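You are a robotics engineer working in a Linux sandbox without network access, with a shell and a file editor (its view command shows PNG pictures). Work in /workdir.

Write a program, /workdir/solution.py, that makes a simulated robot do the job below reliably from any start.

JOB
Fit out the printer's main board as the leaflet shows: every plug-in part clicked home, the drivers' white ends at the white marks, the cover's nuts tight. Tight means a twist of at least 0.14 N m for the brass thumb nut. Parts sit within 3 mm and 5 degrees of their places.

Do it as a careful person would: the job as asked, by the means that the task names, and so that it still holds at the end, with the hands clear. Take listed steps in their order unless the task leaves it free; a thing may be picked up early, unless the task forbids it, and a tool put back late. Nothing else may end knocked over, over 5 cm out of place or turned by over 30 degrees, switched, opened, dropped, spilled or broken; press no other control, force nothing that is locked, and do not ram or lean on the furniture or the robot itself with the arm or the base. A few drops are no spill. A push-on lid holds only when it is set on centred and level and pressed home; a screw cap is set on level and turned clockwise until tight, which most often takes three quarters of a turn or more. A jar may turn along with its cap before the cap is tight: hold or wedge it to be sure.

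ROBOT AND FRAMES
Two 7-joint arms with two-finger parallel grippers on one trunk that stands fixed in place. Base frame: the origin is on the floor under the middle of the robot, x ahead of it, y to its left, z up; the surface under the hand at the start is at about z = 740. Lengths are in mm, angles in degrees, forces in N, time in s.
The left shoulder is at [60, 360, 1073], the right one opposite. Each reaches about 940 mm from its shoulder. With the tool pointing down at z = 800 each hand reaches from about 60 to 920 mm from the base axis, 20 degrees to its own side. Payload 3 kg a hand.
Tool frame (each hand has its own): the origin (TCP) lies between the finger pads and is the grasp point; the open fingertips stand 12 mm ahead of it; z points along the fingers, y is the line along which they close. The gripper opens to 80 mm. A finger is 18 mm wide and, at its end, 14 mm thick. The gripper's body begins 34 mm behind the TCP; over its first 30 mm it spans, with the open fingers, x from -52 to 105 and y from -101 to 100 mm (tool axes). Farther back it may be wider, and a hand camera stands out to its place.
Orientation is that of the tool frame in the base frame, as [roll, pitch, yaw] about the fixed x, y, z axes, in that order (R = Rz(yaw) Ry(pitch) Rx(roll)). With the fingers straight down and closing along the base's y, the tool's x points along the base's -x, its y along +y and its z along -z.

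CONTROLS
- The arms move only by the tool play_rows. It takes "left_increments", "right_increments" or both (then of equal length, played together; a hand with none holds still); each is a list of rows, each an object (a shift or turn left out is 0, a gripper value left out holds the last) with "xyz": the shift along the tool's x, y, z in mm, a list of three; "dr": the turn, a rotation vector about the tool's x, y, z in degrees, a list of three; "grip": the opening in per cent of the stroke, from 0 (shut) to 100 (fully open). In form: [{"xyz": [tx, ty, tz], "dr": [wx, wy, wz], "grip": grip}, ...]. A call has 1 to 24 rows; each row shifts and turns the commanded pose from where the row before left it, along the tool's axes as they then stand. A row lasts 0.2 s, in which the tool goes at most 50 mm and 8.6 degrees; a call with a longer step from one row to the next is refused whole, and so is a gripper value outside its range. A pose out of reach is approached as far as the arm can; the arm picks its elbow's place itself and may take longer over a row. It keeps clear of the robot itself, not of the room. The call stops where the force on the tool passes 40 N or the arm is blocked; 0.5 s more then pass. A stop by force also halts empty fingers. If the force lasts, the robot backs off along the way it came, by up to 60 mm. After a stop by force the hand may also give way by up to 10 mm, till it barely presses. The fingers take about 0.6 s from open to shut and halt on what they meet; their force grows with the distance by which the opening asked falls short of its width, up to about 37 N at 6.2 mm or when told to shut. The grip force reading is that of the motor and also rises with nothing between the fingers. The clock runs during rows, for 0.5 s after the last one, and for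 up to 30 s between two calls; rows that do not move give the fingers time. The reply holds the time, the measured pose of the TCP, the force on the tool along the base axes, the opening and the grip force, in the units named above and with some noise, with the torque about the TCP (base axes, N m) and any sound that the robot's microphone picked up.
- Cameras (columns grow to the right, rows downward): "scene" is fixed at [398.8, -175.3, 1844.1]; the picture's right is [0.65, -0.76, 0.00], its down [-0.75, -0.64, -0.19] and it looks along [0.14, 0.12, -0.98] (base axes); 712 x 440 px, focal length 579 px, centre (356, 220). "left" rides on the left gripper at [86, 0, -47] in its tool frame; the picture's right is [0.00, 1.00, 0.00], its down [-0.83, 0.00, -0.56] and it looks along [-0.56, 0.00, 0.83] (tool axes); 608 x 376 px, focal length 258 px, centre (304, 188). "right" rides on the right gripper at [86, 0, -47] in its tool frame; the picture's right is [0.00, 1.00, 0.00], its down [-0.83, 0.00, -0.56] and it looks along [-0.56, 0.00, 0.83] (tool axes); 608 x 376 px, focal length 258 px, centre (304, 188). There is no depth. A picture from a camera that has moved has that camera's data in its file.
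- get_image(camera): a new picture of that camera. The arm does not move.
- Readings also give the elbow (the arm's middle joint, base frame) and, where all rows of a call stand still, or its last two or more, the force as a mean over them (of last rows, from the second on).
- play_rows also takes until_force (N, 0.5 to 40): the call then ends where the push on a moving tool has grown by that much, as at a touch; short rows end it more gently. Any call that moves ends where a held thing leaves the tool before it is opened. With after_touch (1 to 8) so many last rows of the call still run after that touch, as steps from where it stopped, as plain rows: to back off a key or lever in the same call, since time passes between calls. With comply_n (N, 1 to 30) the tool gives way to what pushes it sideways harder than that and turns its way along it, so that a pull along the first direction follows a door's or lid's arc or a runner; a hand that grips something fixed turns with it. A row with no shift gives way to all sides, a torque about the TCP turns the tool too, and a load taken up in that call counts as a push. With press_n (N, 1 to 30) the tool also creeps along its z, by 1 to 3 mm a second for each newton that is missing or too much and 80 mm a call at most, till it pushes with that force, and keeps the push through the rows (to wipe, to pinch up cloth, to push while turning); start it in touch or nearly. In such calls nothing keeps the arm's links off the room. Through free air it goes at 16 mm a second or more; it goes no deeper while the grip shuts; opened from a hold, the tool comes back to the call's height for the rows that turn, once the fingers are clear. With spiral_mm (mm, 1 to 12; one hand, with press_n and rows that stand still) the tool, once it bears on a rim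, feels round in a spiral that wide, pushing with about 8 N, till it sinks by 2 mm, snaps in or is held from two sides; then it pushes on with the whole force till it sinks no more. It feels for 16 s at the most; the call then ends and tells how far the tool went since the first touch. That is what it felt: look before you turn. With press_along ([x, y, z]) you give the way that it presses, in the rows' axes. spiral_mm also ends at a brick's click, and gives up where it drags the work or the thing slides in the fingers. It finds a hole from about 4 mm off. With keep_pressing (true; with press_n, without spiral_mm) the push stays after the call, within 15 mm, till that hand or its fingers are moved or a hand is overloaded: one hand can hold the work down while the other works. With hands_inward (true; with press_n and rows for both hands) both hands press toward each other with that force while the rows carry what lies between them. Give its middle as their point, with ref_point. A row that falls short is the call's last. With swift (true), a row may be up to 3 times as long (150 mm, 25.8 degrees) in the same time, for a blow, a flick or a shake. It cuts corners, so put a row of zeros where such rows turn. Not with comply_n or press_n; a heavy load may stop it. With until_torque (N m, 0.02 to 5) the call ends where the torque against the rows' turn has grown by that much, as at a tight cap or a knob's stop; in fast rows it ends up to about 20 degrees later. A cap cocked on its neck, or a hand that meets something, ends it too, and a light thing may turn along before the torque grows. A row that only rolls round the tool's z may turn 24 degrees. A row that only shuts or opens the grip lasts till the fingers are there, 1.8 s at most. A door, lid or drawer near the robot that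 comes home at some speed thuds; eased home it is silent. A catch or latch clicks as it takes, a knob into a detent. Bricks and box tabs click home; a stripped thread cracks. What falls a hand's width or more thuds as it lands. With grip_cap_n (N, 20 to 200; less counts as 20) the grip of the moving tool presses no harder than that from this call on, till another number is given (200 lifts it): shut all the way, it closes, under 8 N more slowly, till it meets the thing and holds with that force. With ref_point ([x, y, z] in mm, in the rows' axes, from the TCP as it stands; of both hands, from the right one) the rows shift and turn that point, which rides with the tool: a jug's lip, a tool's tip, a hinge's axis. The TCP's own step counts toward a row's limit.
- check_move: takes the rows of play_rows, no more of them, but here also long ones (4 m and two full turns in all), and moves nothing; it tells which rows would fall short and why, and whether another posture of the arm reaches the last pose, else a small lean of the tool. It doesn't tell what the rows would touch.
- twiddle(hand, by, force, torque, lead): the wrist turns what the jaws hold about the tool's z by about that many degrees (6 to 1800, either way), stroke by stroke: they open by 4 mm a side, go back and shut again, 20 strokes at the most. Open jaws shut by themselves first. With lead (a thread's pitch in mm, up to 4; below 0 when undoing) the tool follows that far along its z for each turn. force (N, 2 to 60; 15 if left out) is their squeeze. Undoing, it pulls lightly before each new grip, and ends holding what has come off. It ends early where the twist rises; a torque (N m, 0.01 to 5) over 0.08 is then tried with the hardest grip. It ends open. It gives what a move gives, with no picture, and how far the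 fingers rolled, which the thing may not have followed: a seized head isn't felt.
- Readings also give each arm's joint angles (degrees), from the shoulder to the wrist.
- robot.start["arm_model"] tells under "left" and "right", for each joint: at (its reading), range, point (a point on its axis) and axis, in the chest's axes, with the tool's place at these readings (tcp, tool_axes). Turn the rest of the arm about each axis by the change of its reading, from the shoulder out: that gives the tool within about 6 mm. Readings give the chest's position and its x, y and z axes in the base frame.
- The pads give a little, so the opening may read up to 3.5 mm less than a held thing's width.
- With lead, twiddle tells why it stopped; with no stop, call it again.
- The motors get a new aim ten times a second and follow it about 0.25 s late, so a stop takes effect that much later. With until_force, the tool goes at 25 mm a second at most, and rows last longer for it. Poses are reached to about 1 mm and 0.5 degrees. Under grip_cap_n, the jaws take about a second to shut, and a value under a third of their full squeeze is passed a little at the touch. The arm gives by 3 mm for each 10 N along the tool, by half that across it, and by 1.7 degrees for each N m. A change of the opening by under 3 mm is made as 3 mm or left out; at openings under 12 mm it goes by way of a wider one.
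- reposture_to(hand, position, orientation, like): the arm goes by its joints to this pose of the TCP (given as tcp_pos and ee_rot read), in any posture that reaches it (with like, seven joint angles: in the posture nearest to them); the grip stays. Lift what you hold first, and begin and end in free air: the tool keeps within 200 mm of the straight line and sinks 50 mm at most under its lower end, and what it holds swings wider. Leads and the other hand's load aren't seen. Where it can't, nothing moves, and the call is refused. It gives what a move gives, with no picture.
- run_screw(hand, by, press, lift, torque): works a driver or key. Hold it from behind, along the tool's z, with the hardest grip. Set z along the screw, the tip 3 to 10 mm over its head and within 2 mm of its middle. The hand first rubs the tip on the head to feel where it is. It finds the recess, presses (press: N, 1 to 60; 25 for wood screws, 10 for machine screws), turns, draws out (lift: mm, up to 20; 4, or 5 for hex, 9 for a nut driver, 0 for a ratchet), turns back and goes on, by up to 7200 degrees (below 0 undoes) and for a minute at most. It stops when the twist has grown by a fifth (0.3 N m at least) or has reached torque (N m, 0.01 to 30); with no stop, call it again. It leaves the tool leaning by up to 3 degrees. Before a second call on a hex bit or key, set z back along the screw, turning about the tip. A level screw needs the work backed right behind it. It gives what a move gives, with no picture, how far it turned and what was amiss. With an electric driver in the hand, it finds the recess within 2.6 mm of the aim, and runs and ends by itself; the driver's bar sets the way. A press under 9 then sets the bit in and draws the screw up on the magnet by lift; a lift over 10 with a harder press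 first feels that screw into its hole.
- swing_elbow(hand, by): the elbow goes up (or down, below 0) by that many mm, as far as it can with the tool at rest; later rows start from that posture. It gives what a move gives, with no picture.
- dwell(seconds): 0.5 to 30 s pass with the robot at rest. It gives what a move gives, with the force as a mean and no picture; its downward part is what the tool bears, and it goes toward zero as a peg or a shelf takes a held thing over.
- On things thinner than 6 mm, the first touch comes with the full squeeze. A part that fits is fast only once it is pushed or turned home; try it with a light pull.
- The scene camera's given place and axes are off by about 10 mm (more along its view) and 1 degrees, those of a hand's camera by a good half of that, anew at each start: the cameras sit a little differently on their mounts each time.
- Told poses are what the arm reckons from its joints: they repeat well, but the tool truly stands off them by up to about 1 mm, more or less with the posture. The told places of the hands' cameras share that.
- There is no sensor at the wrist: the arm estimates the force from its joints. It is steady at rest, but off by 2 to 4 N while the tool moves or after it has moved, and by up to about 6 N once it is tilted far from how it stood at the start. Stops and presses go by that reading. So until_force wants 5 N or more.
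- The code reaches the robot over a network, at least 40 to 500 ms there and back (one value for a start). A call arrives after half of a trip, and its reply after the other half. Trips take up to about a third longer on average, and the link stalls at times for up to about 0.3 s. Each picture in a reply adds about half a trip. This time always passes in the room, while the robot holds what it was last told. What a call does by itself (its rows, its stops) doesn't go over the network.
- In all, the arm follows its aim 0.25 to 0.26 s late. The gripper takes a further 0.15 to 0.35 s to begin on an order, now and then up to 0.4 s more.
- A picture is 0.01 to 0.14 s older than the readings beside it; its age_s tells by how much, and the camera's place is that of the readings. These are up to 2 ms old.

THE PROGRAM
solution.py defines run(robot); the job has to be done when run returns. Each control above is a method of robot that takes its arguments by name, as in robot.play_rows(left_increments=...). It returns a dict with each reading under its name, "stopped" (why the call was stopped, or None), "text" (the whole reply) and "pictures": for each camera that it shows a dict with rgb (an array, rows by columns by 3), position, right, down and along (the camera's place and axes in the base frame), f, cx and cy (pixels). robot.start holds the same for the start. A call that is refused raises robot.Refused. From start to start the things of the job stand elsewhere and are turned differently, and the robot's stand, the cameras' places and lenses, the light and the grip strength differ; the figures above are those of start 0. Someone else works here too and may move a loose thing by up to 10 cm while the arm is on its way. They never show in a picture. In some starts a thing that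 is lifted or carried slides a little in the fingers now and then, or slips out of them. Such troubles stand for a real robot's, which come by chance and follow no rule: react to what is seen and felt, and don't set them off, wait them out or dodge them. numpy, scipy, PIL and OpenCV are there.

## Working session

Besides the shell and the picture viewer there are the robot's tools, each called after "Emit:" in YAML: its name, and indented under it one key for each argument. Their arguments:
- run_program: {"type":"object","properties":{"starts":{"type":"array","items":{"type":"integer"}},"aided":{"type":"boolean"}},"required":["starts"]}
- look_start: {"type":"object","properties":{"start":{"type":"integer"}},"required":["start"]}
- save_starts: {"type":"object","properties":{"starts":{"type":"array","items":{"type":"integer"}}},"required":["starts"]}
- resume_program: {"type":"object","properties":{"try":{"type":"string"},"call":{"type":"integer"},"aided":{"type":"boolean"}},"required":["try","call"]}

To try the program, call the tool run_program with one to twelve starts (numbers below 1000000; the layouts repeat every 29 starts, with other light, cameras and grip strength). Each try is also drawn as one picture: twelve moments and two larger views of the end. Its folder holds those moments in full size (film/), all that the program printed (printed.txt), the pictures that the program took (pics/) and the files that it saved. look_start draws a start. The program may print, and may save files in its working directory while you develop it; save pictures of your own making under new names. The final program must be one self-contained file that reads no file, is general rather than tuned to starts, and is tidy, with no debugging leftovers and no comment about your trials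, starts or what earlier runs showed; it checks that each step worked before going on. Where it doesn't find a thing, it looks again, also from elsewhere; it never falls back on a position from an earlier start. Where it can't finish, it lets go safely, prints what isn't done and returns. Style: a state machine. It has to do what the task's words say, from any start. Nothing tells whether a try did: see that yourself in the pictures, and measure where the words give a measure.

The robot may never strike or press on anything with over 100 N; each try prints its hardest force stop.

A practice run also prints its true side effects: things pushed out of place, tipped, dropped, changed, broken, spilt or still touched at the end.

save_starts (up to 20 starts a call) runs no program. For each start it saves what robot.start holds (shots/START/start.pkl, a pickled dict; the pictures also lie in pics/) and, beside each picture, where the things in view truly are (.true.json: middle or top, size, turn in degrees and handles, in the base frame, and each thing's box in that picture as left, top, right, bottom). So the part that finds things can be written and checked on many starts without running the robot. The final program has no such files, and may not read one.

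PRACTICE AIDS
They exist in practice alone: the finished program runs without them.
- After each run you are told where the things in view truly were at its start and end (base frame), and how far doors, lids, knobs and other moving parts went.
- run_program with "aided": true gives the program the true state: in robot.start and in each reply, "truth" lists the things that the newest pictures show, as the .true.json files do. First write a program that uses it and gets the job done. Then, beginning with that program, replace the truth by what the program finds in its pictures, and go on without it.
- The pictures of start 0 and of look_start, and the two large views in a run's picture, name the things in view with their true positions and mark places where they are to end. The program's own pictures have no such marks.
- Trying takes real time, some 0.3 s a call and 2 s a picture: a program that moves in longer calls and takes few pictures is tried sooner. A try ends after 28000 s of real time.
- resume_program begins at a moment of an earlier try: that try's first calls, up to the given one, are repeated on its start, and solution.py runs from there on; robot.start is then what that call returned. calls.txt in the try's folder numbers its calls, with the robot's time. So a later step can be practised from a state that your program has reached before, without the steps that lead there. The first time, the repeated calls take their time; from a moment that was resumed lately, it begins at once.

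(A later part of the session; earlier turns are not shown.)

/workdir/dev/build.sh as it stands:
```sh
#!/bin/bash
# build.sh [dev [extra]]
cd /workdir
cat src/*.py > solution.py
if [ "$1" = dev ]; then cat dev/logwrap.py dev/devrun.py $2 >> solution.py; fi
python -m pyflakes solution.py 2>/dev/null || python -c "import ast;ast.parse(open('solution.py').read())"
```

```bash
cd /workdir; cut -c1-170 runs/025_start5/trace.txt | sed -E 's/ +/ /g'
```

```text
 0 t 795 c 1.0 r -0 choose>LOOK cover [ 626. -342. 754.] TO_SEAT o12 p0
 3 t 806 c 0.6 r 7 look>CHOOSE cover [ 625.7 -342. 739.9] y45 t0 s0.81 f0.66
 7 t 806 c 0.8 r 7 choose>PICK cover [ 626. -342. 753.] TO_SEAT o12 p-0
 7 t 818 c 0.2 r 9 pick>AIM gap 39.6 held [ 0.4 0. 21.3] p0.1 s1.00 f0.00
 15 t 824 c 0.1 r 21 aim>SEARCH gap 0.0 held [ 0.4 0. 21.3] p0.1 s1.00 f0.00 seat [0. 0.] board [0. 0. 0.]
 18 t 824 c 0.0 r 21 search>LOOK 
 18 t 829 c 3.6 r 15 look>CHOOSE cover [679.2 -74.2 806.7] y-90 t0 s0.67 f0.56
 22 t 829 c 0.5 r 15 choose>PICK cover [679. -74. 820.] ASIDE o12 p-0
 22 t 848 c 0.2 r 36 pick>SET_DOWN gap 39.6 held [ 0.9 -0. 18.9] p-0.1 s1.00 f0.00
 31 t 855 c 0.1 r 37 set_down>CHOOSE 
 35 t 855 c 0.8 r 37 choose>LOOK cover [446. -20. 753.] TO_SEAT o12 p-0
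 35 t 863 c 2.9 r 26 look>CHOOSE cover [445.3 -20. 740. ] y-90 t0 s0.78 f0.54
 39 t 863 c 0.8 r 26 choose>PICK cover [445. -20. 754.] TO_SEAT o12 p0
 39 t 877 c 0.2 r 16 pick>AIM gap 39.6 held [-0.1 -0. 21.2] p-0.1 s1.00 f0.00
 47 t 882 c 0.1 r 14 aim>SEARCH gap 0.0 held [-0.1 -0. 21.2] p-0.1 s1.00 f0.00 seat [0. 0.] board [0. 0. 0.]
 50 t 882 c 0.0 r 14 search>LOOK 
 50 t 888 c 3.0 r 25 look>CHOOSE cover [667.1 -63. 793. ] y90 t20 s0.60 f0.55
 54 t 888 c 0.2 r 25 choose>PICK cover [672. -63. 806.] ASIDE o12 p-0
 54 t 904 c 0.1 r 14 pick>SET_DOWN gap 39.8 held [ 3.2 -0. 19.1] p-20.4 s1.00 f0.00
 63 t 912 c 0.1 r 34 set_down>CHOOSE 
 67 t 912 c 0.9 r 34 choose>LOOK cover [445. -16. 753.] TO_SEAT o12 p-0
 67 t 918 c 2.9 r 37 look>CHOOSE cover [445.8 -16. 739.6] y170 t0 s0.80 f0.59
 71 t 918 c 0.8 r 37 choose>PICK cover [446. -16. 753.] TO_SEAT o12 p0
 71 t 934 c 0.2 r 40 pick>AIM gap 39.6 held [-0.2 0. 20.7] p-0.0 s1.00 f0.00
 79 play_rows {} [447.8, -16.8, 855.8] stopped in row 4 (right hand): the held thing left the tool; the commanded pose is now the measured one
 78 t 937 c 0.1 r 48 aim>SEARCH gap 0.0 held [-0.2 0. 20.7] p-0.0 s1.00 f0.00 seat [0. 0.] board [0. 0. 0.]
 81 t 937 c 0.0 r 48 search>LOOK 
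 81 t 944 c 3.1 r 38 look>CHOOSE cover [445.7 -15.9 739.6] y-11 t0 s0.84 f0.60
 85 t 944 c 0.9 r 38 choose>PICK cover [446. -16. 753.] TO_SEAT o12 p0
 85 t 958 c 0.2 r 20 pick>AIM gap 39.6 held [-0. -0. 21.] p0.0 s1.00 f0.00
 92 t 966 c 0.1 r 33 aim>SEARCH gap 0.0 held [-0. -0. 21.] p0.0 s1.00 f0.00 seat [0. 0.] board [0. 0. 0.]
 95 t 966 c 0.0 r 33 search>LOOK 
 95 t 971 c 3.4 r 33 look>CHOOSE cover [679.6 -69.9 795.5] y-90 t0 s0.55 f0.61
 99 t 971 c 0.4 r 33 choose>PICK cover [680. -70. 809.] ASIDE o12 p-0
 99 t 984 c 0.1 r 45 pick>INSERT gap 39.8 held [ 0.5 0. 18.5] p0.2 s1.00 f0.00
 104 t 984 c 0.0 r 45 insert>CHECK off [-0.1 -0.3 -0.1]
 find_fitted d [-0. -0.2 0.1] s0.82 f0.73
 104 t 987 c 0.1 r 48 check>CHOOSE 
```

```bash
cd /workdir; dev/build.sh dev dev/drops.py
```

```text
(no output)
```

Emit:
run_program:
  starts: [14,15,16,17,18,19]
  aided: true

```text
start 14: the program ran to its end; ended at 2104 s after 833 calls; force stops 0; side effects: none; picture: runs/026_start14/film.png
truly, at the start (base frame, mm): spacer sleeve middle [850.0, 266.0, 760.0], turned -170.0 degrees; spacer sleeve middle [494.0, 175.0, 760.0], turned 58.0 degrees; spacer sleeve middle [500.0, -39.0, 760.0], turned 109.0 degrees; spacer sleeve middle [710.0, 114.0, 760.0], turned 52.0 degrees; fan cover middle [719.0, -216.0, 752.0], turned 98.0 degrees; motor driver middle [453.0, 160.0, 751.0], turned -119.0 degrees; motor driver middle [497.0, 263.0, 751.0], turned 54.0 degrees; motor driver middle [415.0, 76.0, 751.0], turned -175.0 degrees; motor driver middle [510.0, 87.0, 751.0], turned -24.0 degrees; motor driver middle [504.0, 23.0, 751.0], turned 49.0 degrees; terminal block middle [442.0, -32.0, 751.0], turned 166.0 degrees; terminal block middle [580.0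, -182.0, 751.0], turned 93.0 degrees; red fuse middle [438.0, 12.0, 743.0], turned -79.0 degrees; blue fuse middle [784.0, 300.0, 749.0], turned 169.0 degrees; yellow relay middle [597.0, -302.0, 753.0], turned -155.0 degrees; brass thumb nut middle [578.0, 258.0, 748.0], turned 121.0 degrees
truly, at the end (base frame, mm): spacer sleeve middle [680.0, -95.0, 776.0], turned 109.0 degrees; spacer sleeve middle [680.0, 56.0, 776.0], turned -163.0 degrees; spacer sleeve middle [580.0, 55.0, 776.0], turned 70.0 degrees; spacer sleeve middle [580.0, -95.0, 776.0], turned -77.0 degrees; fan cover middle [630.0, -20.0, 808.0], turned -90.0 degrees; motor driver middle [650.0, 36.0, 767.0], turned -90.0 degrees; motor driver middle [650.0, 8.0, 767.0], turned -90.0 degrees; motor driver middle [650.0, -20.0, 767.0], turned -90.0 degrees; motor driver middle [650.0, -48.0, 767.0], turned -90.0 degrees; motor driver middle [650.0, -76.0, 767.0], turned -89.0 degrees; terminal block middle [602.0, 4.0, 768.0], turned 90.0 degrees; terminal block middle [602.0, 32.0, 768.0], turned 90.0 degrees; red fuse middle [602.0, -23.0, 765.0], turned -90.0 degrees; yellow relay middle [602.0, -70.0, 769.0], turned -90.0 degrees; brass thumb nut middle [680.0, 55.0, 808.0], turned 138.0 degrees; brass thumb nut middle [580.0, -95.0, 808.0], turned -177.0 degrees
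real 2353 cpu 159 calls 833

start 15: the program ran to its end; ended at 2437 s after 1192 calls; force stops 1, the hardest at 40 N; side effects: none; picture: runs/026_start15/film.png
truly, at the start (base frame, mm): spacer sleeve middle [653.0, 235.0, 760.0], turned 145.0 degrees; spacer sleeve middle [632.0, 67.0, 746.0], turned -40.0 degrees; spacer sleeve middle [780.0, -1.0, 760.0], turned -161.0 degrees; spacer sleeve middle [511.0, -70.0, 760.0], turned 79.0 degrees; fan cover middle [640.0, -311.0, 752.0], turned -22.0 degrees; motor driver middle [424.0, 250.0, 751.0], turned -9.0 degrees; motor driver middle [653.0, 155.0, 751.0], turned 39.0 degrees; motor driver middle [549.0, 194.0, 751.0], turned -169.0 degrees; motor driver middle [435.0, 11.0, 751.0], turned -46.0 degrees; motor driver middle [597.0, 93.0, 751.0], turned -91.0 degrees; terminal block middle [848.0, -169.0, 751.0], turned 131.0 degrees; terminal block middle [602.0, -190.0, 751.0], turned 110.0 degrees; red fuse middle [778.0, 43.0, 743.0], turned 15.0 degrees; blue fuse middle [789.0, -43.0, 743.0], turned 49.0 degrees; yellow relay middle [776.0, -213.0, 753.0], turned -72.0 degrees; brass thumb nut middle [598.0, 232.0, 748.0], turned 164.0 degrees
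truly, at the end (base frame, mm): spacer sleeve middle [630.0, 5.0, 776.0], turned -50.0 degrees; spacer sleeve middle [630.0, -145.0, 776.0], turned 163.0 degrees; spacer sleeve middle [730.0, 6.0, 776.0], turned -72.0 degrees; spacer sleeve middle [730.0, -144.0, 776.0], turned 34.0 degrees; fan cover middle [680.0, -70.0, 808.0], turned -90.0 degrees; motor driver middle [700.0, -14.0, 767.0], turned -89.0 degrees; motor driver middle [700.0, -98.0, 767.0], turned -89.0 degrees; motor driver middle [700.0, -126.0, 767.0], turned -90.0 degrees; motor driver middle [700.0, -42.0, 767.0], turned -90.0 degrees; motor driver middle [700.0, -70.0, 767.0], turned -90.0 degrees; terminal block middle [652.0, -18.0, 768.0], turned 90.0 degrees; terminal block middle [652.0, -46.0, 768.0], turned -90.0 degrees; red fuse middle [652.0, -73.0, 765.0], turned 90.0 degrees; blue fuse middle [652.0, -92.0, 765.0], turned 90.0 degrees; yellow relay middle [652.0, -120.0, 769.0], turned -90.0 degrees; brass thumb nut middle [650.0, 117.0, 748.0], turned -87.0 degrees
Not done: 4 x nut
real 2470 cpu 214 calls 1192

start 16: the program ran to its end; ended at 1091 s after 442 calls; force stops 2, the hardest at 40 N; side effects: none; picture: runs/026_start16/film.png
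truly, at the start (base frame, mm): spacer sleeve middle [537.0, 0.0, 760.0], turned -37.0 degrees; spacer sleeve middle [695.0, -21.0, 760.0], turned 31.0 degrees; spacer sleeve middle [612.0, -27.0, 760.0], turned 146.0 degrees; spacer sleeve middle [807.0, -105.0, 760.0], turned 49.0 degrees; fan cover middle [706.0, -547.0, 752.0], turned -108.0 degrees; motor driver middle [482.0, 108.0, 751.0], turned 69.0 degrees; motor driver middle [505.0, 55.0, 751.0], turned -145.0 degrees; motor driver middle [612.0, 32.0, 751.0], turned -82.0 degrees; motor driver middle [501.0, -34.0, 751.0], turned 170.0 degrees; motor driver middle [548.0, -101.0, 751.0], turned -45.0 degrees; terminal block middle [511.0, -252.0, 751.0], turned -3.0 degrees; terminal block middle [446.0, -455.0, 751.0], turned -138.0 degrees; red fuse middle [580.0, 161.0, 743.0], turned 42.0 degrees; blue fuse middle [855.0, -277.0, 743.0], turned 48.0 degrees; yellow relay middle [692.0, -399.0, 753.0], turned -83.0 degrees; brass thumb nut middle [610.0, 109.0, 748.0], turned -83.0 degrees
truly, at the end (base frame, mm): spacer sleeve middle [537.0, 0.0, 760.0], turned -37.0 degrees; spacer sleeve middle [695.0, -21.0, 760.0], turned 31.0 degrees; spacer sleeve middle [612.0, -27.0, 760.0], turned 146.0 degrees; spacer sleeve middle [841.0, -85.0, 746.0], turned -24.0 degrees; fan cover middle [706.0, -547.0, 752.0], turned -108.0 degrees; motor driver middle [700.0, -198.0, 767.0], turned -90.0 degrees; motor driver middle [481.0, -18.0, 748.0], turned 21.0 degrees; motor driver middle [700.0, -170.0, 767.0], turned -91.0 degrees; motor driver middle [700.0, -226.0, 767.0], turned -90.0 degrees; motor driver middle [591.0, -181.0, 748.0], turned -37.0 degrees; terminal block middle [511.0, -252.0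, 751.0], turned -3.0 degrees; terminal block middle [446.0, -455.0, 751.0], turned -138.0 degrees; red fuse middle [580.0, 161.0, 743.0], turned 42.0 degrees; blue fuse middle [855.0, -277.0, 743.0], turned 48.0 degrees; yellow relay middle [692.0, -399.0, 753.0], turned -83.0 degrees; brass thumb nut middle [610.0, 109.0, 748.0], turned -83.0 degrees
Not done: 2 x driver
Not done: 1 x relay
Not done: 1 x blue fuse
Not done: 1 x red fuse
Not done: 2 x terminal block
Not done: 4 x sleeve
Not done: 1 x cover
Not done: 4 x nut
real 1271 cpu 329 calls 442

start 17: the program ran to its end; ended at 2507 s after 807 calls; force stops 1, the hardest at 40 N; side effects: none; picture: runs/026_start17/film.png
truly, at the start (base frame, mm): spacer sleeve middle [771.0, -22.0, 746.0], turned -90.0 degrees; spacer sleeve middle [806.0, 168.0, 766.0], turned 172.0 degrees; spacer sleeve middle [511.0, -8.0, 760.0], turned -149.0 degrees; spacer sleeve middle [554.0, -4.0, 760.0], turned -47.0 degrees; fan cover middle [763.0, -325.0, 752.0], turned -167.0 degrees; motor driver middle [688.0, 173.0, 751.0], turned -132.0 degrees; motor driver middle [555.0, 212.0, 751.0], turned 30.0 degrees; motor driver middle [606.0, 73.0, 751.0], turned -58.0 degrees; motor driver middle [574.0, 130.0, 751.0], turned -112.0 degrees; motor driver middle [478.0, -96.0, 751.0], turned -50.0 degrees; terminal block middle [473.0, -19.0, 751.0], turned -42.0 degrees; terminal block middle [536.0, -100.0, 751.0], turned 118.0 degrees; red fuse middle [728.0, 315.0, 743.0], turned -54.0 degrees; blue fuse middle [503.0, 252.0, 743.0], turned -143.0 degrees; yellow relay middle [520.0, -386.0, 753.0], turned 31.0 degrees; brass thumb nut middle [730.0, 270.0, 748.0], turned -52.0 degrees
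truly, at the end (base frame, mm): spacer sleeve middle [630.0, -145.0, 776.0], turned 3.0 degrees; spacer sleeve middle [730.0, 5.0, 776.0], turned -72.0 degrees; spacer sleeve middle [676.0, -94.0, 762.0], turned 135.0 degrees; spacer sleeve middle [630.0, 5.0, 776.0], turned -131.0 degrees; fan cover middle [763.0, -325.0, 752.0], turned -167.0 degrees; motor driver middle [700.0, -98.0, 767.0], turned -89.0 degrees; motor driver middle [700.0, -70.0, 767.0], turned -90.0 degrees; motor driver middle [700.0, -42.0, 767.0], turned -90.0 degrees; motor driver middle [700.0, -14.0, 767.0], turned -90.0 degrees; motor driver middle [700.0, -126.0, 767.0], turned -90.0 degrees; terminal block middle [652.0, -18.0, 768.0], turned 90.0 degrees; terminal block middle [652.0, -46.0, 768.0], turned 91.0 degrees; red fuse middle [652.0, -73.0, 766.0], turned -90.0 degrees; blue fuse middle [652.0, -92.0, 766.0], turned -90.0 degrees; yellow relay middle [651.0, -119.0, 770.0], turned 91.0 degrees; brass thumb nut middle [730.0, 270.0, 748.0], turned -52.0 degrees
Not done: 1 x sleeve
Not done: 1 x cover
Not done: 4 x nut
real 3843 cpu 1968 calls 807

start 18: the program ran to its end; ended at 1261 s after 685 calls; force stops 0; side effects: none; picture: runs/026_start18/film.png
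truly, at the start (base frame, mm): spacer sleeve middle [573.0, 262.0, 760.0], turned 51.0 degrees; spacer sleeve middle [621.0, 169.0, 760.0], turned 33.0 degrees; spacer sleeve middle [510.0, 87.0, 760.0], turned 33.0 degrees; spacer sleeve middle [790.0, -32.0, 760.0], turned 164.0 degrees; fan cover middle [645.0, -453.0, 752.0], turned 14.0 degrees; motor driver middle [344.0, 155.0, 751.0], turned 21.0 degrees; motor driver middle [459.0, 99.0, 751.0], turned 152.0 degrees; motor driver middle [533.0, 9.0, 751.0], turned -87.0 degrees; motor driver middle [450.0, -38.0, 751.0], turned -111.0 degrees; motor driver middle [455.0, -126.0, 751.0], turned 132.0 degrees; terminal block middle [744.0, -44.0, 751.0], turned -23.0 degrees; terminal block middle [740.0, -340.0, 751.0], turned -33.0 degrees; red fuse middle [705.0, -252.0, 743.0], turned -83.0 degrees; blue fuse middle [524.0, 215.0, 743.0], turned -176.0 degrees; yellow relay middle [483.0, -257.0, 753.0], turned 91.0 degrees; brass thumb nut middle [618.0, 104.0, 748.0], turned 57.0 degrees
truly, at the end (base frame, mm): spacer sleeve middle [580.0, -45.0, 776.0], turned -137.0 degrees; spacer sleeve middle [580.0, -195.0, 776.0], turned -88.0 degrees; spacer sleeve middle [680.0, -45.0, 776.0], turned 73.0 degrees; spacer sleeve middle [680.0, -195.0, 776.0], turned 117.0 degrees; fan cover middle [395.0, 233.0, 752.0], turned 80.0 degrees; motor driver middle [650.0, -148.0, 767.0], turned -90.0 degrees; motor driver middle [650.0, -64.0, 767.0], turned -90.0 degrees; motor driver middle [650.0, -92.0, 767.0], turned -90.0 degrees; motor driver middle [650.0, -120.0, 767.0], turned -90.0 degrees; motor driver middle [650.0, -176.0, 767.0], turned -90.0 degrees; terminal block middle [602.0, -68.0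, 768.0], turned 90.0 degrees; terminal block middle [602.0, -96.0, 768.0], turned -91.0 degrees; red fuse middle [602.0, -123.0, 765.0], turned -90.0 degrees; blue fuse middle [602.0, -142.0, 766.0], turned -90.0 degrees; yellow relay middle [602.0, -170.0, 769.0], turned 90.0 degrees; brass thumb nut middle [618.0, 104.0, 748.0], turned 57.0 degrees
Not done: 1 x cover
Not done: 4 x nut
real 1316 cpu 149 calls 685

start 19: the program ran to its end; ended at 3762 s after 1536 calls; force stops 0; side effects: none; picture: runs/026_start19/film.png
truly, at the start (base frame, mm): spacer sleeve middle [770.0, -122.0, 760.0], turned 63.0 degrees; spacer sleeve middle [586.0, 197.0, 760.0], turned 69.0 degrees; spacer sleeve middle [805.0, -17.0, 760.0], turned -85.0 degrees; spacer sleeve middle [449.0, -116.0, 760.0], turned 91.0 degrees; fan cover middle [758.0, -358.0, 752.0], turned -89.0 degrees; motor driver middle [634.0, 284.0, 751.0], turned 82.0 degrees; motor driver middle [492.0, 157.0, 751.0], turned 23.0 degrees; motor driver middle [518.0, 14.0, 751.0], turned 62.0 degrees; motor driver middle [600.0, 104.0, 751.0], turned -106.0 degrees; motor driver middle [391.0, -112.0, 751.0], turned -72.0 degrees; terminal block middle [790.0, -88.0, 751.0], turned 111.0 degrees; terminal block middle [533.0, -290.0, 751.0], turned -31.0 degrees; red fuse middle [460.0, 212.0, 743.0], turned -142.0 degrees; blue fuse middle [514.0, -165.0, 743.0], turned 134.0 degrees; yellow relay middle [643.0, -401.0, 753.0], turned -137.0 degrees; brass thumb nut middle [616.0, 161.0, 748.0], turned -177.0 degrees
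truly, at the end (base frame, mm): spacer sleeve middle [680.0, -194.0, 776.0], turned -38.0 degrees; spacer sleeve middle [680.0, -45.0, 776.0], turned 120.0 degrees; spacer sleeve middle [580.0, -195.0, 776.0], turned 163.0 degrees; spacer sleeve middle [580.0, -44.0, 776.0], turned 149.0 degrees; fan cover middle [630.0, -120.0, 808.0], turned -90.0 degrees; motor driver middle [650.0, -92.0, 767.0], turned -90.0 degrees; motor driver middle [650.0, -64.0, 767.0], turned -90.0 degrees; motor driver middle [650.0, -148.0, 767.0], turned -90.0 degrees; motor driver middle [650.0, -120.0, 767.0], turned -90.0 degrees; motor driver middle [650.0, -176.0, 767.0], turned -90.0 degrees; terminal block middle [602.0, -96.0, 768.0], turned -90.0 degrees; terminal block middle [602.0, -68.0, 768.0], turned -90.0 degrees; red fuse middle [602.0, -123.0, 765.0], turned -90.0 degrees; blue fuse middle [602.0, -142.0, 765.0], turned 90.0 degrees; yellow relay middle [602.0, -170.0, 769.0], turned 90.0 degrees; brass thumb nut middle [680.0, -45.0, 808.0], turned 5.0 degrees
Not done: 1 x nut
real 4096 cpu 257 calls 1536
```

```bash
cd /workdir; cat dev/tr.py; for s in 14 15 16 17 18 19; do echo $s drops $(grep -c '>SEARCH' runs/026_start$s/trace.txt); done; python dev/tr.py 026_start16 130 450 | cut -c1-190
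```

```text
"""tr.py RUN FROM TO: state lines of a trace"""
import sys,re
a,b=int(sys.argv[2]),int(sys.argv[3]); on=False
for l in open(f'/workdir/runs/{sys.argv[1]}/trace.txt'):
    m=re.match(r' *(\d+) t',l)
    if m: on=a<=int(m.group(1))<=b
    if not m and re.search(r'\] hardest press[^|]*$',l.strip()): continue
    l=re.sub(r'\| hardest press[^|]*N','',l)
    if not on or 'choose>PICK' in l and 'v' not in sys.argv[4:] or 'search>LOOK' in l: continue
    if not m and ('changed by as much' in l and 'v' not in sys.argv[4:] or 'calibrate_on' in l): continue
    l=re.sub(r' t *\d+ c *[\d.]+ ([lr]) *-?\d+',r' \1',l); l=re.sub(r'; the commanded.*|\(the readings.*|stopped in row \d+ \(\w+ hand\):','',l.strip())
    print(re.sub(r' +',' ',l)[:170])
14 drops 8
15 drops 11
16 drops 3
17 drops 3
18 drops 5
19 drops 14
133 r choose>LOOK driver [482. 108. 755.] TO_SEAT o12 p-0
133 r look>CHOOSE driver [482.1 107.9 740. ] y70 t0 s0.90 f0.68
137 r pick>AIM gap 18.0 held [ 0.4 0.4 22.6] p0.0 s1.00 f0.00
145 r aim>INSERT gap 18.0 held [ 0.4 0.1 22.2] p-0.0 s0.94 f0.64 seat [ 20. -28.] board [ 0.3 0.1 -0. ]
152 play_rows {'press_n': 25.0} [700.1, -198.4, 778.1] heard: snap
151 r insert>CHECK off [-0.4 -0. -0.3]
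find_fitted d [-0.3 0. -0.3] s0.73 f0.39
152 r check>CHOOSE
155 r choose>LOOK driver [613. 32. 755.] TO_SEAT o12 p-0
155 r look>CHOOSE driver [612.7 32.7 740. ] y-83 t0 s0.86 f0.71
159 r pick>AIM gap 18.0 held [-0.9 -0.4 22.9] p0.2 s1.00 f0.00
166 r aim>INSERT gap 18.0 held [-0.9 -0.1 22.6] p0.2 s0.86 f0.69 seat [20. 0.] board [ 0.2 -0. -0. ]
173 play_rows {'press_n': 25.0} [700.1, -170.2, 778.5] heard: snap
172 r insert>CHECK off [-0.2 0.5 -0.3]
find_fitted d [-0.2 -0.1 -0.2] s0.79 f0.61
173 r check>CHOOSE
176 r choose>LOOK driver [ 836. -126. 747.] ASIDE o12 p27
176 r look>CHOOSE driver [ 848.9 -132.6 747.5] y152 t90 s0.87 f0.80
180 r pick>SET_DOWN gap 19.7 held [ 3.8 0. 11. ] p-63.0 s1.00 f0.00
188 r set_down>CHOOSE
192 l choose>LOOK driver [474. -18. 747.] TO_OTHER_HAND o12 p-0
196 l look>CHOOSE driver [487.1 -23.4 746.8] y160 t90 s0.85 f0.64
200 l pick>HAND_OVER gap 19.7 held [3.4 0. 6.1] p-89.8 s1.00 f0.00
210 play_rows {} [485.5, -162.6, 1006.6] heard: thud | the held thing left the tool
find_offered d [ 0. -0.4 -1. ] rot [ 0.5 0. -0. ] s-0.68 f0.33
find_offered d [ 0. -1.4 -2.7] rot [11.5 0. -0. ] s-0.72 f0.56
208 l hand_over>SET_DOWN gap 19.7 held [3.4 0. 6.1] p-89.8 s1.00 f0.00
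217 l set_down>SEARCH
218 l look>CHOOSE
222 l choose>LOOK driver [424. -4. 747.] TO_OTHER_HAND o12 p-0
222 l look>CHOOSE driver [409.4 -6.9 746.9] y29 t90 s0.90 f0.63
226 l pick>SET_DOWN gap 19.7 held [-10.3 0. 5.4] p90.3 s1.00 f0.00
234 l set_down>CHOOSE
238 r choose>LOOK driver [484. -18. 747.] ASIDE o12 p-0
242 r look>CHOOSE driver [471.6 -23.5 747.5] y19 t90 s0.93 f0.68
246 r pick>SET_DOWN gap 19.7 held [-10.9 0. 5.5] p89.8 s1.00 f0.00
254 r set_down>CHOOSE
258 r choose>LOOK driver [484. -19. 747.] ASIDE o12 p-0
258 r look>CHOOSE driver [470.4 -24.5 747.5] y20 t90 s0.91 f0.68
263 r pick>SET_DOWN gap 19.7 held [-10.7 0. 5.2] p89.8 s1.00 f0.00
271 r set_down>CHOOSE
275 r choose>LOOK driver [484. -19. 747.] ASIDE o12 p-0
275 r look>CHOOSE driver [470.4 -23.9 747.5] y20 t90 s0.94 f0.64
279 r pick>SET_DOWN gap 19.7 held [-10.5 0. 5.5] p89.7 s1.00 f0.00
288 r set_down>CHOOSE
292 r choose>LOOK driver [485. -18. 747.] ASIDE o12 p-0
292 r look>CHOOSE driver [470.9 -23.6 747.4] y20 t90 s0.84 f0.67
297 r pick>SET_DOWN gap 19.7 held [-10.7 0. 5. ] p89.9 s1.00 f0.00
305 r set_down>CHOOSE
309 r choose>LOOK driver [484. -19. 747.] ASIDE o12 p-0
309 r look>CHOOSE driver [471. -24. 747.8] y21 t95 s0.92 f0.78
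319 play_rows {} [480.5, -19.8, 752.6] the force on the tool passed its limit at 40 N 
313 r pick>SET_DOWN gap 19.7 held [-10.4 -0. 6.3] p89.8 s1.00 f0.00
321 r set_down>CHOOSE
325 r choose>LOOK driver [485. -18. 747.] ASIDE o12 p-0
325 r look>CHOOSE driver [471. -23.5 747.5] y19 t90 s0.94 f0.63
330 r pick>SET_DOWN gap 19.7 held [-10.1 -0. 5.4] p89.9 s1.00 f0.00
339 r set_down>CHOOSE
343 r choose>LOOK driver [485. -18. 747.] ASIDE o12 p-0
343 r look>CHOOSE driver [470.7 -24.2 747.5] y20 t90 s0.88 f0.66
348 r pick>SET_DOWN gap 19.7 held [-10.5 -0. 5.2] p90.0 s1.00 f0.00
358 play_rows {} [480.5, -20.1, 752.7] the force on the tool passed its limit at 40 N 
356 r set_down>CHOOSE
360 r choose>LOOK driver [485. -18. 747.] ASIDE o12 p-0
360 r look>CHOOSE driver [471. -23.8 747.5] y20 t90 s0.92 f0.61
364 r pick>SET_DOWN gap 19.7 held [-11. 0. 5.6] p89.7 s1.00 f0.00
370 r set_down>CHOOSE
374 r choose>LOOK driver [484. -19. 747.] ASIDE o12 p-0
374 r look>CHOOSE driver [469.8 -23. 747.5] y18 t90 s0.92 f0.63
379 r pick>SET_DOWN gap 19.7 held [-11. 0. 5.4] p90.0 s1.00 f0.00
386 r set_down>CHOOSE
390 r choose>LOOK driver [484. -19. 747.] ASIDE o12 p-0
390 r look>CHOOSE driver [470.6 -23.9 747.5] y20 t90 s0.96 f0.65
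394 r pick>SET_DOWN gap 19.7 held [-10.6 0. 5.3] p90.0 s1.00 f0.00
402 r set_down>CHOOSE
406 r choose>LOOK driver [484. -18. 747.] ASIDE o12 p-0
406 r look>CHOOSE driver [471.2 -22.3 747.5] y19 t90 s0.84 f0.66
411 r pick>SET_DOWN gap 19.7 held [-11.2 -0. 5.5] p89.9 s1.00 f0.00
419 r set_down>CHOOSE
423 r choose>LOOK driver [484. -19. 747.] ASIDE o12 p-0
423 r look>CHOOSE driver [470.5 -23.2 747.5] y19 t90 s0.93 f0.68
427 r pick>SET_DOWN gap 19.7 held [-11. -0. 5.6] p90.0 s1.00 f0.00
434 r set_down>CHOOSE
438 r choose>FINISH driver [485. -18. 747.] ASIDE o12 p-0
438 r finish>END
```

```bash
cd /workdir; python dev/calls.py 026_start16 208 218 | cut -c1-220;  python dev/calls.py 026_start16 316 320 | cut -c1-220; python dev/calls.py 026_start16 357 359 | cut -c1-220
```

```text
208 l 4 [  0.   0. -45.]   t 404.9 [483.3, -21.6, 798.1] [-179.8, -0.2, -20.7] F [-1.0, -1.0, -0.1] g 19.7  
-- hand_over
209 l 22 [-19.2 -21.8 -99.5]   t 410.0 [470.5, 0.1, 899.6] [179.6, 44.7, 89.4] F [3.5, -2.6, -1.2] g 19.7  
210 r 19 [-123.5  345.3  105.1] [33]  t 413.4 [485.5, -162.6, 1006.6] [180.0, 40.3, -100.1] F [-0.1, 1.9, 0.2] g 79.9  heard: thud | stopped in row 14 (left hand): the held thing left the tool; the commanded pose is now 
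211 pic right
212 pic right
213 r 1 [0 0 0] [33]  t 415.3 [485.8, -163.0, 1006.6] [179.9, 40.4, -100.2] F [-0.1, 0.8, 0.4] g 32.3  
214 r 7 [   0.   -0. -140.]   t 417.4 [469.5, -252.2, 1113.4] [179.9, 40.4, -100.2] F [-2.6, 0.2, -0.4] g 32.3  
215 r 16 [ 146.9 -178.8   94.7] [80]  t 421.8 [519.8, -470.5, 952.7] [-180.0, 0.0, 179.8] F [-2.8, 0.7, -1.1] g 79.9  
216 r 0   {'by': 300} t 422.7 [519.9, -470.4, 953.2] [-180.0, 0.1, 179.9] F [-3.3, 0.8, -0.9] g 79.9  right hand out of reach, approached as far as the arm can: row 1
217 r 0   {'position': [619.9, -500.2, 953.0], 'orientation': [180.0, 0.0, 180.0], 'like': [-15.0, 15.0, 0.0, 120.0, 0.0, 45.0, -15.0]} t 424.1 [620.1, -500.0, 953.0] [179.9, -0.3, 179.9] F [-2.0, -0.3, -1.0] g 79.9  
-- set_down
218 l 13 [  5.1  11.4 128.7]   t 427.4 [480.8, -19.6, 772.2] [179.6, -0.2, 80.1] F [0.8, 0.3, -0.5] g 0.0  
-- search
-- look
316 r 3 [ 0.1 -0.2 27. ]   t 723.4 [482.4, -20.0, 770.4] [179.7, 0.2, 20.4] F [-0.6, 0.8, -1.1] g 32.0  
317 r 2 [-1.1 -0.3  0.2]   t 724.4 [481.4, -20.5, 770.6] [179.7, 0.2, 20.4] F [-1.1, 0.6, -0.7] g 32.0  
318 r 2 [-0.2 -0.4  0.3]   t 725.5 [481.2, -19.5, 770.5] [179.7, 0.2, 20.4] F [-1.4, 0.1, -0.5] g 32.0  
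319 r 2 [ 0.   0.  18.2]  {'until_force': 10} t 727.1 [480.5, -19.8, 752.6] [179.8, 0.2, 20.4] F [-2.4, 0.3, -0.1] g 32.0  stopped in row 2 (right hand): the force on the tool passed its limit at 40 N (the readings are f
320 r 1 [0 0 0] [0]  t 728.3 [480.6, -19.8, 752.6] [179.8, 0.2, 20.4] F [-2.8, 0.1, -0.1] g 19.7  
357 r 8 [ 0.5 -0.8 24.9]   t 841.4 [480.6, -20.2, 772.3] [179.9, 0.0, 19.9] F [1.3, 0.4, -0.9] g 19.7  
358 r 2 [ 0.  0. 20.]  {'until_force': 7} t 843.1 [480.5, -20.1, 752.7] [179.9, 0.0, 19.8] F [0.3, -1.7, 0.6] g 19.7  stopped in row 2 (right hand): the force on the tool passed its limit at 40 N (the readings are from a
359 r 1 [0 0 0] [28]  t 844.3 [480.6, -20.0, 752.7] [179.9, 0.0, 19.8] F [-0.2, -1.6, -0.7] g 27.5  
```

```bash
cd /workdir; python dev/tr.py 026_start15 850 1200 | cut -c1-150 | head -100
```

```text
853 l insert>CHECK off [-0.1 -0.4 0.6]
find_fitted d [ 0. -0.1 0.5] s0.86 f0.85
853 l check>CHOOSE
856 r choose>LOOK cover [ 639. -311. 753.] TO_SEAT o12 p-0
859 r look>CHOOSE cover [ 639.6 -311.5 739.5] y158 t0 s0.88 f0.80
863 r pick>AIM gap 39.9 held [-0.1 0. 21.4] p0.3 s1.00 f0.00
870 r aim>SEARCH gap 0.0 held [-0.1 0. 21.4] p0.3 s1.00 f0.00 seat [0. 0.] board [0. 0. 0.]
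873 r look>CHOOSE cover [ 666.1 -121.7 800.7] y106 t15 s0.67 f0.73
877 r pick>LOOK
882 r look>CHOOSE cover [ 665.6 -120.9 800.5] y-74 t15 s0.68 f0.76
886 r pick>LOOK
894 r look>CHOOSE cover [ 665.3 -119.7 800.1] y106 t15 s0.78 f0.72
898 r pick>SET_DOWN gap 40.2 held [ 3.3 0. 20.5] p-14.2 s1.00 f0.00
907 r set_down>CHOOSE
911 r choose>LOOK cover [445. -18. 753.] TO_SEAT o12 p0
911 r look>CHOOSE cover [444.1 -16.4 739. ] y100 t0 s0.86 f0.80
915 r pick>AIM gap 39.9 held [-0.2 0. 20.7] p-0.0 s1.00 f0.00
923 r aim>SEARCH gap 0.0 held [-0.2 0. 20.7] p-0.0 s1.00 f0.00 seat [0. 0.] board [0. 0. 0.]
926 r look>CHOOSE cover [680.1 -70.2 795.6] y90 t0 s0.62 f0.73
930 r pick>INSERT gap 39.9 held [ 0.4 -0. 18.8] p0.0 s1.00 f0.00
936 r insert>CHECK off [ 0. -0. 0.2]
find_fitted d [-0.2 -0.1 0.1] s0.91 f0.93
936 r check>CHOOSE
939 l choose>LOOK nut [598. 233. 749.] TO_SEAT o12 p-0
942 l look>CHOOSE nut [597.6 233. 739.2] y2 t0 s0.95 f0.76
946 l pick>AIM gap 18.3 held [ 0.1 0. 15.2] p-0.0 s1.00 f0.00
954 l aim>SEARCH gap 0.0 held [ 0.1 0. 15.2] p-0.0 s1.00 f0.00 seat [-50. 75.] board [0. 0. 0.]
957 l look>CHOOSE
961 l choose>LOOK nut [678. 286. 749.] TO_SEAT o12 p-0
961 l look>CHOOSE nut [677.9 286.5 739.2] y-4 t0 s0.95 f0.79
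965 l pick>AIM gap 18.3 held [ 0.1 -0. 15.7] p-0.0 s1.00 f0.00
972 l aim>SEARCH gap 0.0 held [ 0.1 -0. 15.7] p-0.0 s1.00 f0.00 seat [-50. 75.] board [0. 0. 0.]
975 l look>CHOOSE
979 l choose>LOOK nut [648. 162. 744.] TO_OTHER_HAND o12 p-0
979 l look>CHOOSE nut [647.3 162.9 736.1] y-2 t0 s0.84 f0.94
990 play_rows {} [647.9, 161.9, 752.3] the force on the tool passed its limit at 40 N 
983 l pick>LOOK
992 l look>CHOOSE nut [648.1 162.4 735.1] y-0 t0 s0.84 f0.88
996 l pick>AIM gap 18.3 held [ 0.1 -0. 17.4] p0.4 s1.00 f0.00
1004 l aim>INSERT gap 18.3 held [ 0.1 0.1 17. ] p0.4 s0.78 f0.58 seat [-50. 75.] board [-0.1 -0.2 0. ]
1010 play_rows {'press_n': 10.0, 'spiral_mm': 4} [631.3, 5.9, 819.1] the left tool went since the first touch: [1.5, 0.5, -0.2]
1009 l insert>AIM off [ 1.3 0.7 28.1]
1011 l aim>INSERT gap 18.3 held [ 0.1 0.1 16.7] p0.4 s0.71 f0.51 seat [-50. 75.] board [-0.1 -0.1 0. ]
1016 play_rows {'press_n': 10.0, 'spiral_mm': 4} [628.9, 5.2, 818.9] the left tool went since the first touch: [-1.1, -0.3, -0.1]
1015 l insert>SET_DOWN off [-0.4 1.6 28.4]
1017 l set_down>CHOOSE
1021 l choose>LOOK nut [630. 6. 809.] TO_SEAT o12 p0
find_fitted d [-0. 0. 0.] s-0.99 f0.20
1021 l look>CHOOSE
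1026 r choose>LOOK nut [480. -20. 749.] TO_SEAT o12 p-0
1029 r look>CHOOSE nut [477.6 -20.3 735.1] y-1 t0 s0.89 f0.84
1033 r pick>AIM gap 18.3 held [-0.5 -0. 16.9] p-0.3 s1.00 f0.00
1040 r aim>INSERT gap 18.3 held [-0.5 -0. 17.4] p-0.3 s0.79 f0.50 seat [ 50. -75.] board [-0. -0.3 0. ]
1047 play_rows {'press_n': 10.0, 'spiral_mm': 4} [730.0, -143.6, 819.1] the right tool went since the first touch: [-0.2, 1.1, -0.1]
1046 r insert>AIM off [-0.5 1.8 27.9]
1048 r aim>INSERT gap 18.3 held [-0.5 -0. 17.4] p-0.3 s0.77 f0.46 seat [ 50. -75.] board [ 0.3 -0.2 0. ]
1054 play_rows {'press_n': 10.0, 'spiral_mm': 4} [730.6, -144.1, 819.2] the right tool went since the first touch: [0.2, 1.5, 0.0]
1053 r insert>SET_DOWN off [ 0.2 -0.8 27.7]
1055 r set_down>CHOOSE
1059 r choose>LOOK nut [ 730. -145. 809.] TO_SEAT o12 p0
find_fitted d [-0.1 0. -0.2] s-0.99 f0.12
1059 r look>CHOOSE
1063 r choose>LOOK nut [481. -21. 749.] TO_SEAT o12 p0
1063 r look>CHOOSE nut [479.8 -21.4 734.9] y-0 t1 s0.89 f0.85
1067 r pick>AIM gap 18.0 held [-0.2 0. 17.6] p1.3 s1.00 f0.00
1073 r aim>INSERT gap 18.0 held [-0.2 -0. 17.3] p1.3 s0.76 f0.46 seat [ 50. -75.] board [ 0.2 -0.1 0. ]
1079 play_rows {'press_n': 10.0, 'spiral_mm': 4} [730.9, -143.5, 819.4] the right tool went since the first touch: [0.2, 1.8, -0.1]
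1078 r insert>AIM off [-0.3 2.1 27.2]
1080 r aim>INSERT gap 18.0 held [-0.2 0. 17.2] p1.3 s0.74 f0.47 seat [ 50. -75.] board [-0.1 -0.1 -0. ]
1086 play_rows {'press_n': 10.0, 'spiral_mm': 4} [731.4, -143.9, 818.9] the right tool went since the first touch: [0.4, 1.0, -0.2]
1085 r insert>SET_DOWN off [ 0.6 1.2 28. ]
1087 r set_down>CHOOSE
1091 r choose>LOOK nut [ 730. -145. 809.] TO_SEAT o12 p-0
find_fitted d [-0.1 -0.1 -0.2] s-0.99 f0.12
1091 r look>CHOOSE
1095 r choose>LOOK nut [480. -20. 749.] TO_SEAT o12 p-0
1095 r look>CHOOSE nut [483.1 -21.1 735. ] y3 t0 s0.89 f0.92
1099 r pick>AIM gap 18.3 held [ 0.3 0. 17.1] p0.0 s1.00 f0.00
1106 r aim>INSERT gap 18.3 held [ 0.3 0. 16.7] p0.0 s0.75 f0.49 seat [ 50. -75.] board [ 0. -0.2 0. ]
1111 play_rows {'press_n': 10.0, 'spiral_mm': 4} [730.6, -144.3, 819.0] the right tool went since the first touch: [-0.3, 1.0, -0.1]
1110 r insert>AIM off [-0.9 2.3 28.3]
1112 r aim>INSERT gap 18.3 held [ 0.3 -0. 16.6] p0.0 s0.75 f0.41 seat [ 50. -75.] board [ 0.2 -0.3 0. ]
1117 play_rows {'press_n': 10.0, 'spiral_mm': 4} [731.1, -144.3, 818.8] the right tool went since the first touch: [0.0, 0.9, -0.1]
1116 r insert>SET_DOWN off [-0.6 2.1 27.8]
1118 r set_down>CHOOSE
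1122 r choose>LOOK nut [ 730. -146. 809.] TO_SEAT o12 p-0
find_fitted d [-0.2 0.1 -0.2] s-0.99 f0.09
1122 r look>CHOOSE
1126 r choose>LOOK nut [480. -20. 749.] TO_SEAT o12 p-0
1126 r look>CHOOSE nut [482.2 -20.4 736.2] y-1 t0 s0.89 f0.92
1130 r pick>AIM gap 18.3 held [ 0. 0. 16.2] p-0.1 s1.00 f0.00
1137 r aim>INSERT gap 18.3 held [ 0. 0. 17.] p-0.1 s0.72 f0.48 seat [ 50. -75.] board [ 0.1 -0.2 0. ]
1144 play_rows {'press_n': 10.0, 'spiral_mm': 4} [730.8, -143.0, 819.1] the right tool went since the first touch: [0.0, 1.9, 0.0]
1143 r insert>AIM off [ 0.2 2.1 28.4]
1145 r aim>INSERT gap 18.3 held [ 0. 0.1 16.9] p-0.1 s0.73 f0.45 seat [ 50. -75.] board [ 0. -0.3 0. ]
1152 play_rows {'press_n': 10.0, 'spiral_mm': 4} [731.5, -144.7, 819.1] the right tool went since the first touch: [0.4, 1.3, 0.0]
1151 r insert>SET_DOWN off [ 0.7 -0.2 28.5]
1153 r set_down>CHOOSE
1157 r choose>LOOK nut [ 730. -146. 809.] TO_SEAT o12 p0
find_fitted d [-0. -0.1 -0.3] s-1.00 f0.17
```

```bash
cd /workdir; python dev/tr.py 026_start18 490 700 | cut -c1-150 | head -42; echo; python dev/tr.py 026_start17 560 700 | cut -c1-150 | head -24
```

```text
491 r set_down>CHOOSE
495 r choose>LOOK terminal block [466. -20. 756.] TO_SEAT o12 p-0
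495 r look>CHOOSE terminal block [465.5 -20.1 739.6] y109 t0 s0.87 f0.61
499 r pick>AIM gap 11.6 held [-0.4 -0. 24. ] p0.1 s1.00 f0.00
505 r aim>INSERT gap 11.6 held [-1.1 0.3 23.3] p2.6 s0.92 f0.89 seat [-28. 24.] board [-0. 0.2 -0. ]
511 r insert>CHECK off [-0.2 0.6 0.3]
find_fitted d [-0.1 -0.1 0.1] s0.94 f0.57
512 r check>CHOOSE
515 r choose>LOOK terminal block [745. -44. 756.] TO_SEAT o12 p-0
515 r look>CHOOSE terminal block [744.4 -43.9 739.7] y-23 t0 s0.91 f0.72
519 r pick>AIM gap 11.6 held [-0.3 -0. 24. ] p-0.1 s1.00 f0.00
525 r aim>SEARCH gap 0.0 held [-0.3 -0. 24. ] p-0.1 s1.00 f0.00 seat [-28. 52.] board [0. 0. 0.]
528 r look>CHOOSE terminal block [723.7 -49.1 739.7] y-8 t0 s0.87 f0.68
532 r pick>SET_DOWN gap 11.7 held [-4.7 0. 22.6] p14.0 s1.00 f0.00
540 r set_down>CHOOSE
544 r choose>LOOK terminal block [464. -20. 756.] TO_SEAT o12 p0
544 r look>CHOOSE terminal block [464.6 -20.5 739.6] y0 t0 s0.89 f0.74
548 r pick>AIM gap 11.6 held [ 0.2 -0. 23.8] p0.0 s1.00 f0.00
555 r aim>INSERT gap 11.6 held [ 0.2 0. 23.5] p0.0 s0.92 f0.56 seat [-28. 52.] board [ 0.1 0.2 -0. ]
561 play_rows {'press_n': 25.0} [602.1, -67.1, 779.6] heard: snap
560 r insert>CHECK off [-0.1 0.2 0.2]
find_fitted d [-0.1 -0.1 0.3] s0.88 f0.62
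561 r check>CHOOSE
564 l choose>LOOK sleeve [573. 261. 759.] TO_SEAT o12 p-0
567 l look>CHOOSE sleeve [573.2 261.7 739.3] y-12 t0 s0.95 f0.89
571 l pick>AIM gap 11.7 held [-0.4 -0. 38.1] p0.2 s1.00 f0.00
579 l aim>INSERT gap 11.7 held [-0.4 0.2 37.8] p0.2 s1.00 f0.91 seat [-50. 75.] board [0.1 0.4 0. ]
584 l insert>CHECK off [-0.8 -0.1 -0.1]
find_fitted d [-0. -0.1 0. ] s0.86 f0.70
584 l check>CHOOSE
587 l choose>LOOK sleeve [510. 87. 760.] TO_SEAT o12 p-0
587 l look>CHOOSE sleeve [510.2 86.8 739.4] y-1 t0 s0.93 f0.94
592 l pick>AIM gap 11.7 held [ 0.1 0. 37.9] p-0.1 s1.00 f0.00
598 l aim>INSERT gap 11.7 held [ 0.1 0.1 37.6] p-0.1 s1.00 f0.89 seat [50. 75.] board [-0. -0.2 -0. ]
602 l insert>CHECK off [ 0.1 -0.3 -0.1]
find_fitted d [ 0.2 -0.2 -0.1] s0.82 f0.77
602 l check>CHOOSE
605 l choose>LOOK sleeve [621. 169. 759.] TO_SEAT o12 p-0
605 l look>CHOOSE sleeve [621.1 168.8 739.4] y-5 t0 s0.94 f0.96
609 l pick>AIM gap 11.7 held [-0.1 0. 38.2] p-0.1 s1.00 f0.00
615 l aim>INSERT gap 11.7 held [-0.1 0. 38.2] p-0.1 s0.93 f0.90 seat [-50. -75.] board [-0.2 0. 0. ]
619 l insert>CHECK off [ 0.3 -0. -0.2]

560 l insert>CHECK off [0.8 1.3 0.6]
find_fitted d [ 0.1 -0.1 0.3] s0.86 f0.90
562 l check>CHOOSE
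565 r choose>LOOK
568 r look>CHOOSE sleeve [ 661.7 -107.7 762.9] y46 t90 s0.88 f0.83
572 r pick>LOOK
580 r look>CHOOSE sleeve [ 662.1 -108.4 761.4] y48 t90 s0.93 f0.79
584 r pick>LOOK
595 r look>CHOOSE sleeve [ 661.7 -107.9 762.5] y45 t90 s0.85 f0.81
599 r pick>LOOK
607 r look>CHOOSE sleeve [ 662.2 -108. 761.4] y46 t90 s0.84 f0.72
619 play_rows {} [676.5, -89.7, 782.0] the held thing left the tool
612 r pick>LOOK
621 r look>CHOOSE sleeve [ 662.1 -108.1 761.4] y47 t90 s0.95 f0.80
625 r choose>SURVEY
625 r survey>CHOOSE 6 parts ['[680.4 -69.5 755.6] y0 t0', '[679.9 -69.8 755.4] y0 t0']
647 r choose>LOOK sleeve [676. -93. 761.] ASIDE o5 p-0
647 r look>CHOOSE sleeve [ 662.3 -108.3 761.4] y47 t90 s0.89 f0.76
651 r pick>LOOK
661 r look>CHOOSE sleeve [ 661.8 -107.8 761.4] y46 t90 s0.85 f0.63
665 r choose>SURVEY
665 r survey>CHOOSE 6 parts ['[680.4 -69.5 755.6] y0 t0', '[679.9 -69.8 755.4] y0 t0']
683 r choose>LOOK sleeve [677. -93. 761.] ASIDE o5 p-0
683 r look>CHOOSE sleeve [ 662.3 -108.3 761.4] y47 t90 s0.94 f0.81
```

```bash
cd /workdir; python dev/tr.py 026_start19 1230 1540 | cut -c1-150 | grep -v twiddle | head -70
```

```text
1236 r hand_over>AIM gap 17.4 held [ 0.5 0. 23.3] p0.1 s1.00 f0.00
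1251 r aim>SET_DOWN gap 17.4 held [ 0.5 0. 23.3] p0.1 s1.00 f0.00 seat [50. 75.] board [0. 0. 0.]
1251 r set_down>CHOOSE
1255 r choose>LOOK nut [465. -21. 749.] TO_SEAT o12 p-0
1255 r look>CHOOSE nut [465.1 -21.1 739.4] y1 t0 s0.96 f0.69
1259 r pick>AIM gap 18.2 held [ 0.2 -0. 15.3] p0.1 s1.00 f0.00
1268 play_rows {} [680.0, -196.0, 847.5] heard: thud
1267 r aim>SEARCH gap 0.0 held [ 0.2 -0. 15.3] p0.1 s1.00 f0.00 seat [ 50. -75.] board [0. 0. 0.]
find_fitted d [-0.1 0. -0.2] s-0.99 f0.13
1270 r look>CHOOSE
1274 r choose>SURVEY nut [465. -21. 749.] TO_SEAT o12 p0
1274 r survey>CHOOSE 2 parts ['[ 629.8 -120.1 755.7] y0 t0', '[ 630.1 -120. 755.7] y0 t0']
1296 r choose>LOOK nut [ 680. -195. 809.] TO_SEAT o12 p-0
find_fitted d [-0.3 -0.4 0.1] s-1.00 f0.13
1296 r look>CHOOSE
1300 r choose>LOOK nut [ 738. -440. 749.] TO_SEAT o12 p-0
1300 r look>CHOOSE nut [ 727.8 -438.9 749.1] y-9 t90 s0.98 f0.70
1304 r pick>HAND_OVER gap 18.2 held [-0.1 0. 5.7] p-90.1 s1.00 f0.00
find_offered d [ 0.1 0.3 -0.5] rot [-0.5 -0. 0. ] s0.98 f0.90
find_offered d [-0. -0.1 -0.1] rot [-0. -0.1 0. ] s0.99 f0.70
1311 l hand_over>AIM gap 17.9 held [ 0.3 -0. 23.4] p-0.0 s1.00 f0.00
1324 l aim>SET_DOWN gap 17.9 held [ 0.3 -0. 23.4] p-0.0 s1.00 f0.00 seat [ 50. -75.] board [0. 0. 0.]
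1324 l set_down>CHOOSE
1328 r choose>LOOK nut [465. -20. 749.] TO_SEAT o12 p0
1331 r look>CHOOSE nut [466.5 -20.5 739.4] y-3 t0 s0.98 f0.72
1335 r pick>AIM gap 18.5 held [ 0. 0. 16.] p0.0 s1.00 f0.00
1343 r aim>INSERT gap 18.5 held [ 0. -0.1 15.3] p0.0 s0.92 f0.45 seat [ 50. -75.] board [-0.1 -0.3 -0. ]
1349 play_rows {'press_n': 10.0, 'spiral_mm': 4} [679.8, -194.9, 818.3] the right tool went since the first touch: [-0.1, 0.0, -1.5]
1348 r insert>AIM off [-2.5 -8.6 29.1]
1350 r aim>SEARCH gap 0.0 held [ 0. -0.1 15.3] p0.0 s0.92 f0.45 seat [ 50. -75.] board [0. 0. 0.]
find_fitted d [-0. 0.4 3.4] s0.94 f0.70
1353 r look>CHOOSE nut [ 680.4 -194.2 802. ] y1 t0 s0.94 f0.73
1357 r choose>SURVEY nut [467. -20. 749.] TO_SEAT o12 p0
1357 r survey>CHOOSE 2 parts ['[ 629.8 -120.1 755.7] y0 t0', '[ 630.1 -120. 755.7] y0 t0']
1379 r choose>LOOK nut [ 681. -196. 812.] ASIDE o5 p27
find_fitted d [ 0.2 -0.2 3.9] s0.88 f0.64
1379 r look>CHOOSE nut [ 680.6 -195.3 803.2] y5 t0 s0.87 f0.70
1383 r pick>INSERT gap 18.5 held [-0. -0. 16.3] p0.9 s1.00 f0.00
1391 play_rows {'press_n': 10.0, 'spiral_mm': 4} [680.0, -195.0, 819.7] the right tool went since the first touch: [-0.8, -0.1, -0.6] | it sank and be
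1390 r insert>SCREW off [ 0. -0. 4.1]
1391 r screw>CHECK tight True
find_fitted d [-0.2 -0.1 0.1] s0.86 f0.77
1406 r check>CHOOSE
1407 r choose>SURVEY nut [ 681. -195. 813.] TO_SEAT o12 p-0
1407 r survey>CHOOSE 1 parts ['[ 629.8 -120.1 755.7] y0 t0', '[ 630.1 -120. 755.7] y0 t0']
1429 r choose>LOOK nut [ 580. -195. 809.] ASIDE o8 p-0
find_fitted d [ 0. -0. 0.1] s-0.92 f0.10
1429 r look>CHOOSE
1433 r choose>SURVEY
1433 r survey>CHOOSE 1 parts ['[ 629.8 -120.1 755.7] y0 t0', '[ 630.1 -120. 755.7] y0 t0']
1451 r choose>LOOK nut [ 580. -195. 809.] ASIDE o8 p-0
find_fitted d [-0.2 -0.4 -0.4] s-1.00 f0.22
1451 r look>CHOOSE
1455 r choose>SURVEY
1455 r survey>CHOOSE 1 parts ['[ 629.8 -120.1 755.7] y0 t0', '[ 630.1 -120. 755.7] y0 t0']
1477 r choose>LOOK nut [ 580. -195. 809.] ASIDE o8 p-0
find_fitted d [0. 0. 0.] s-0.95 f0.09
1477 r look>CHOOSE
1481 r choose>SURVEY
1481 r survey>CHOOSE 1 parts ['[ 629.8 -120.1 755.7] y0 t0', '[ 630.1 -120. 755.7] y0 t0']
1503 r choose>LOOK nut [ 580. -195. 809.] ASIDE o8 p-0
find_fitted d [-0. -0. 0.2] s-0.93 f0.10
1503 r look>CHOOSE
1507 r choose>SURVEY
1507 r survey>CHOOSE 1 parts ['[ 629.8 -120.1 755.7] y0 t0', '[ 630.1 -120. 755.7] y0 t0']
1529 r choose>LOOK nut [ 580. -195. 809.] ASIDE o8 p-0
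find_fitted d [0.1 0.1 0.1] s-1.00 f0.20
1529 r look>CHOOSE
1533 r choose>SURVEY
1533 r survey>FINISH 0 parts ['[ 629.8 -120.1 755.7] y0 t0', '[ 630.1 -120. 755.7] y0 t0']
```

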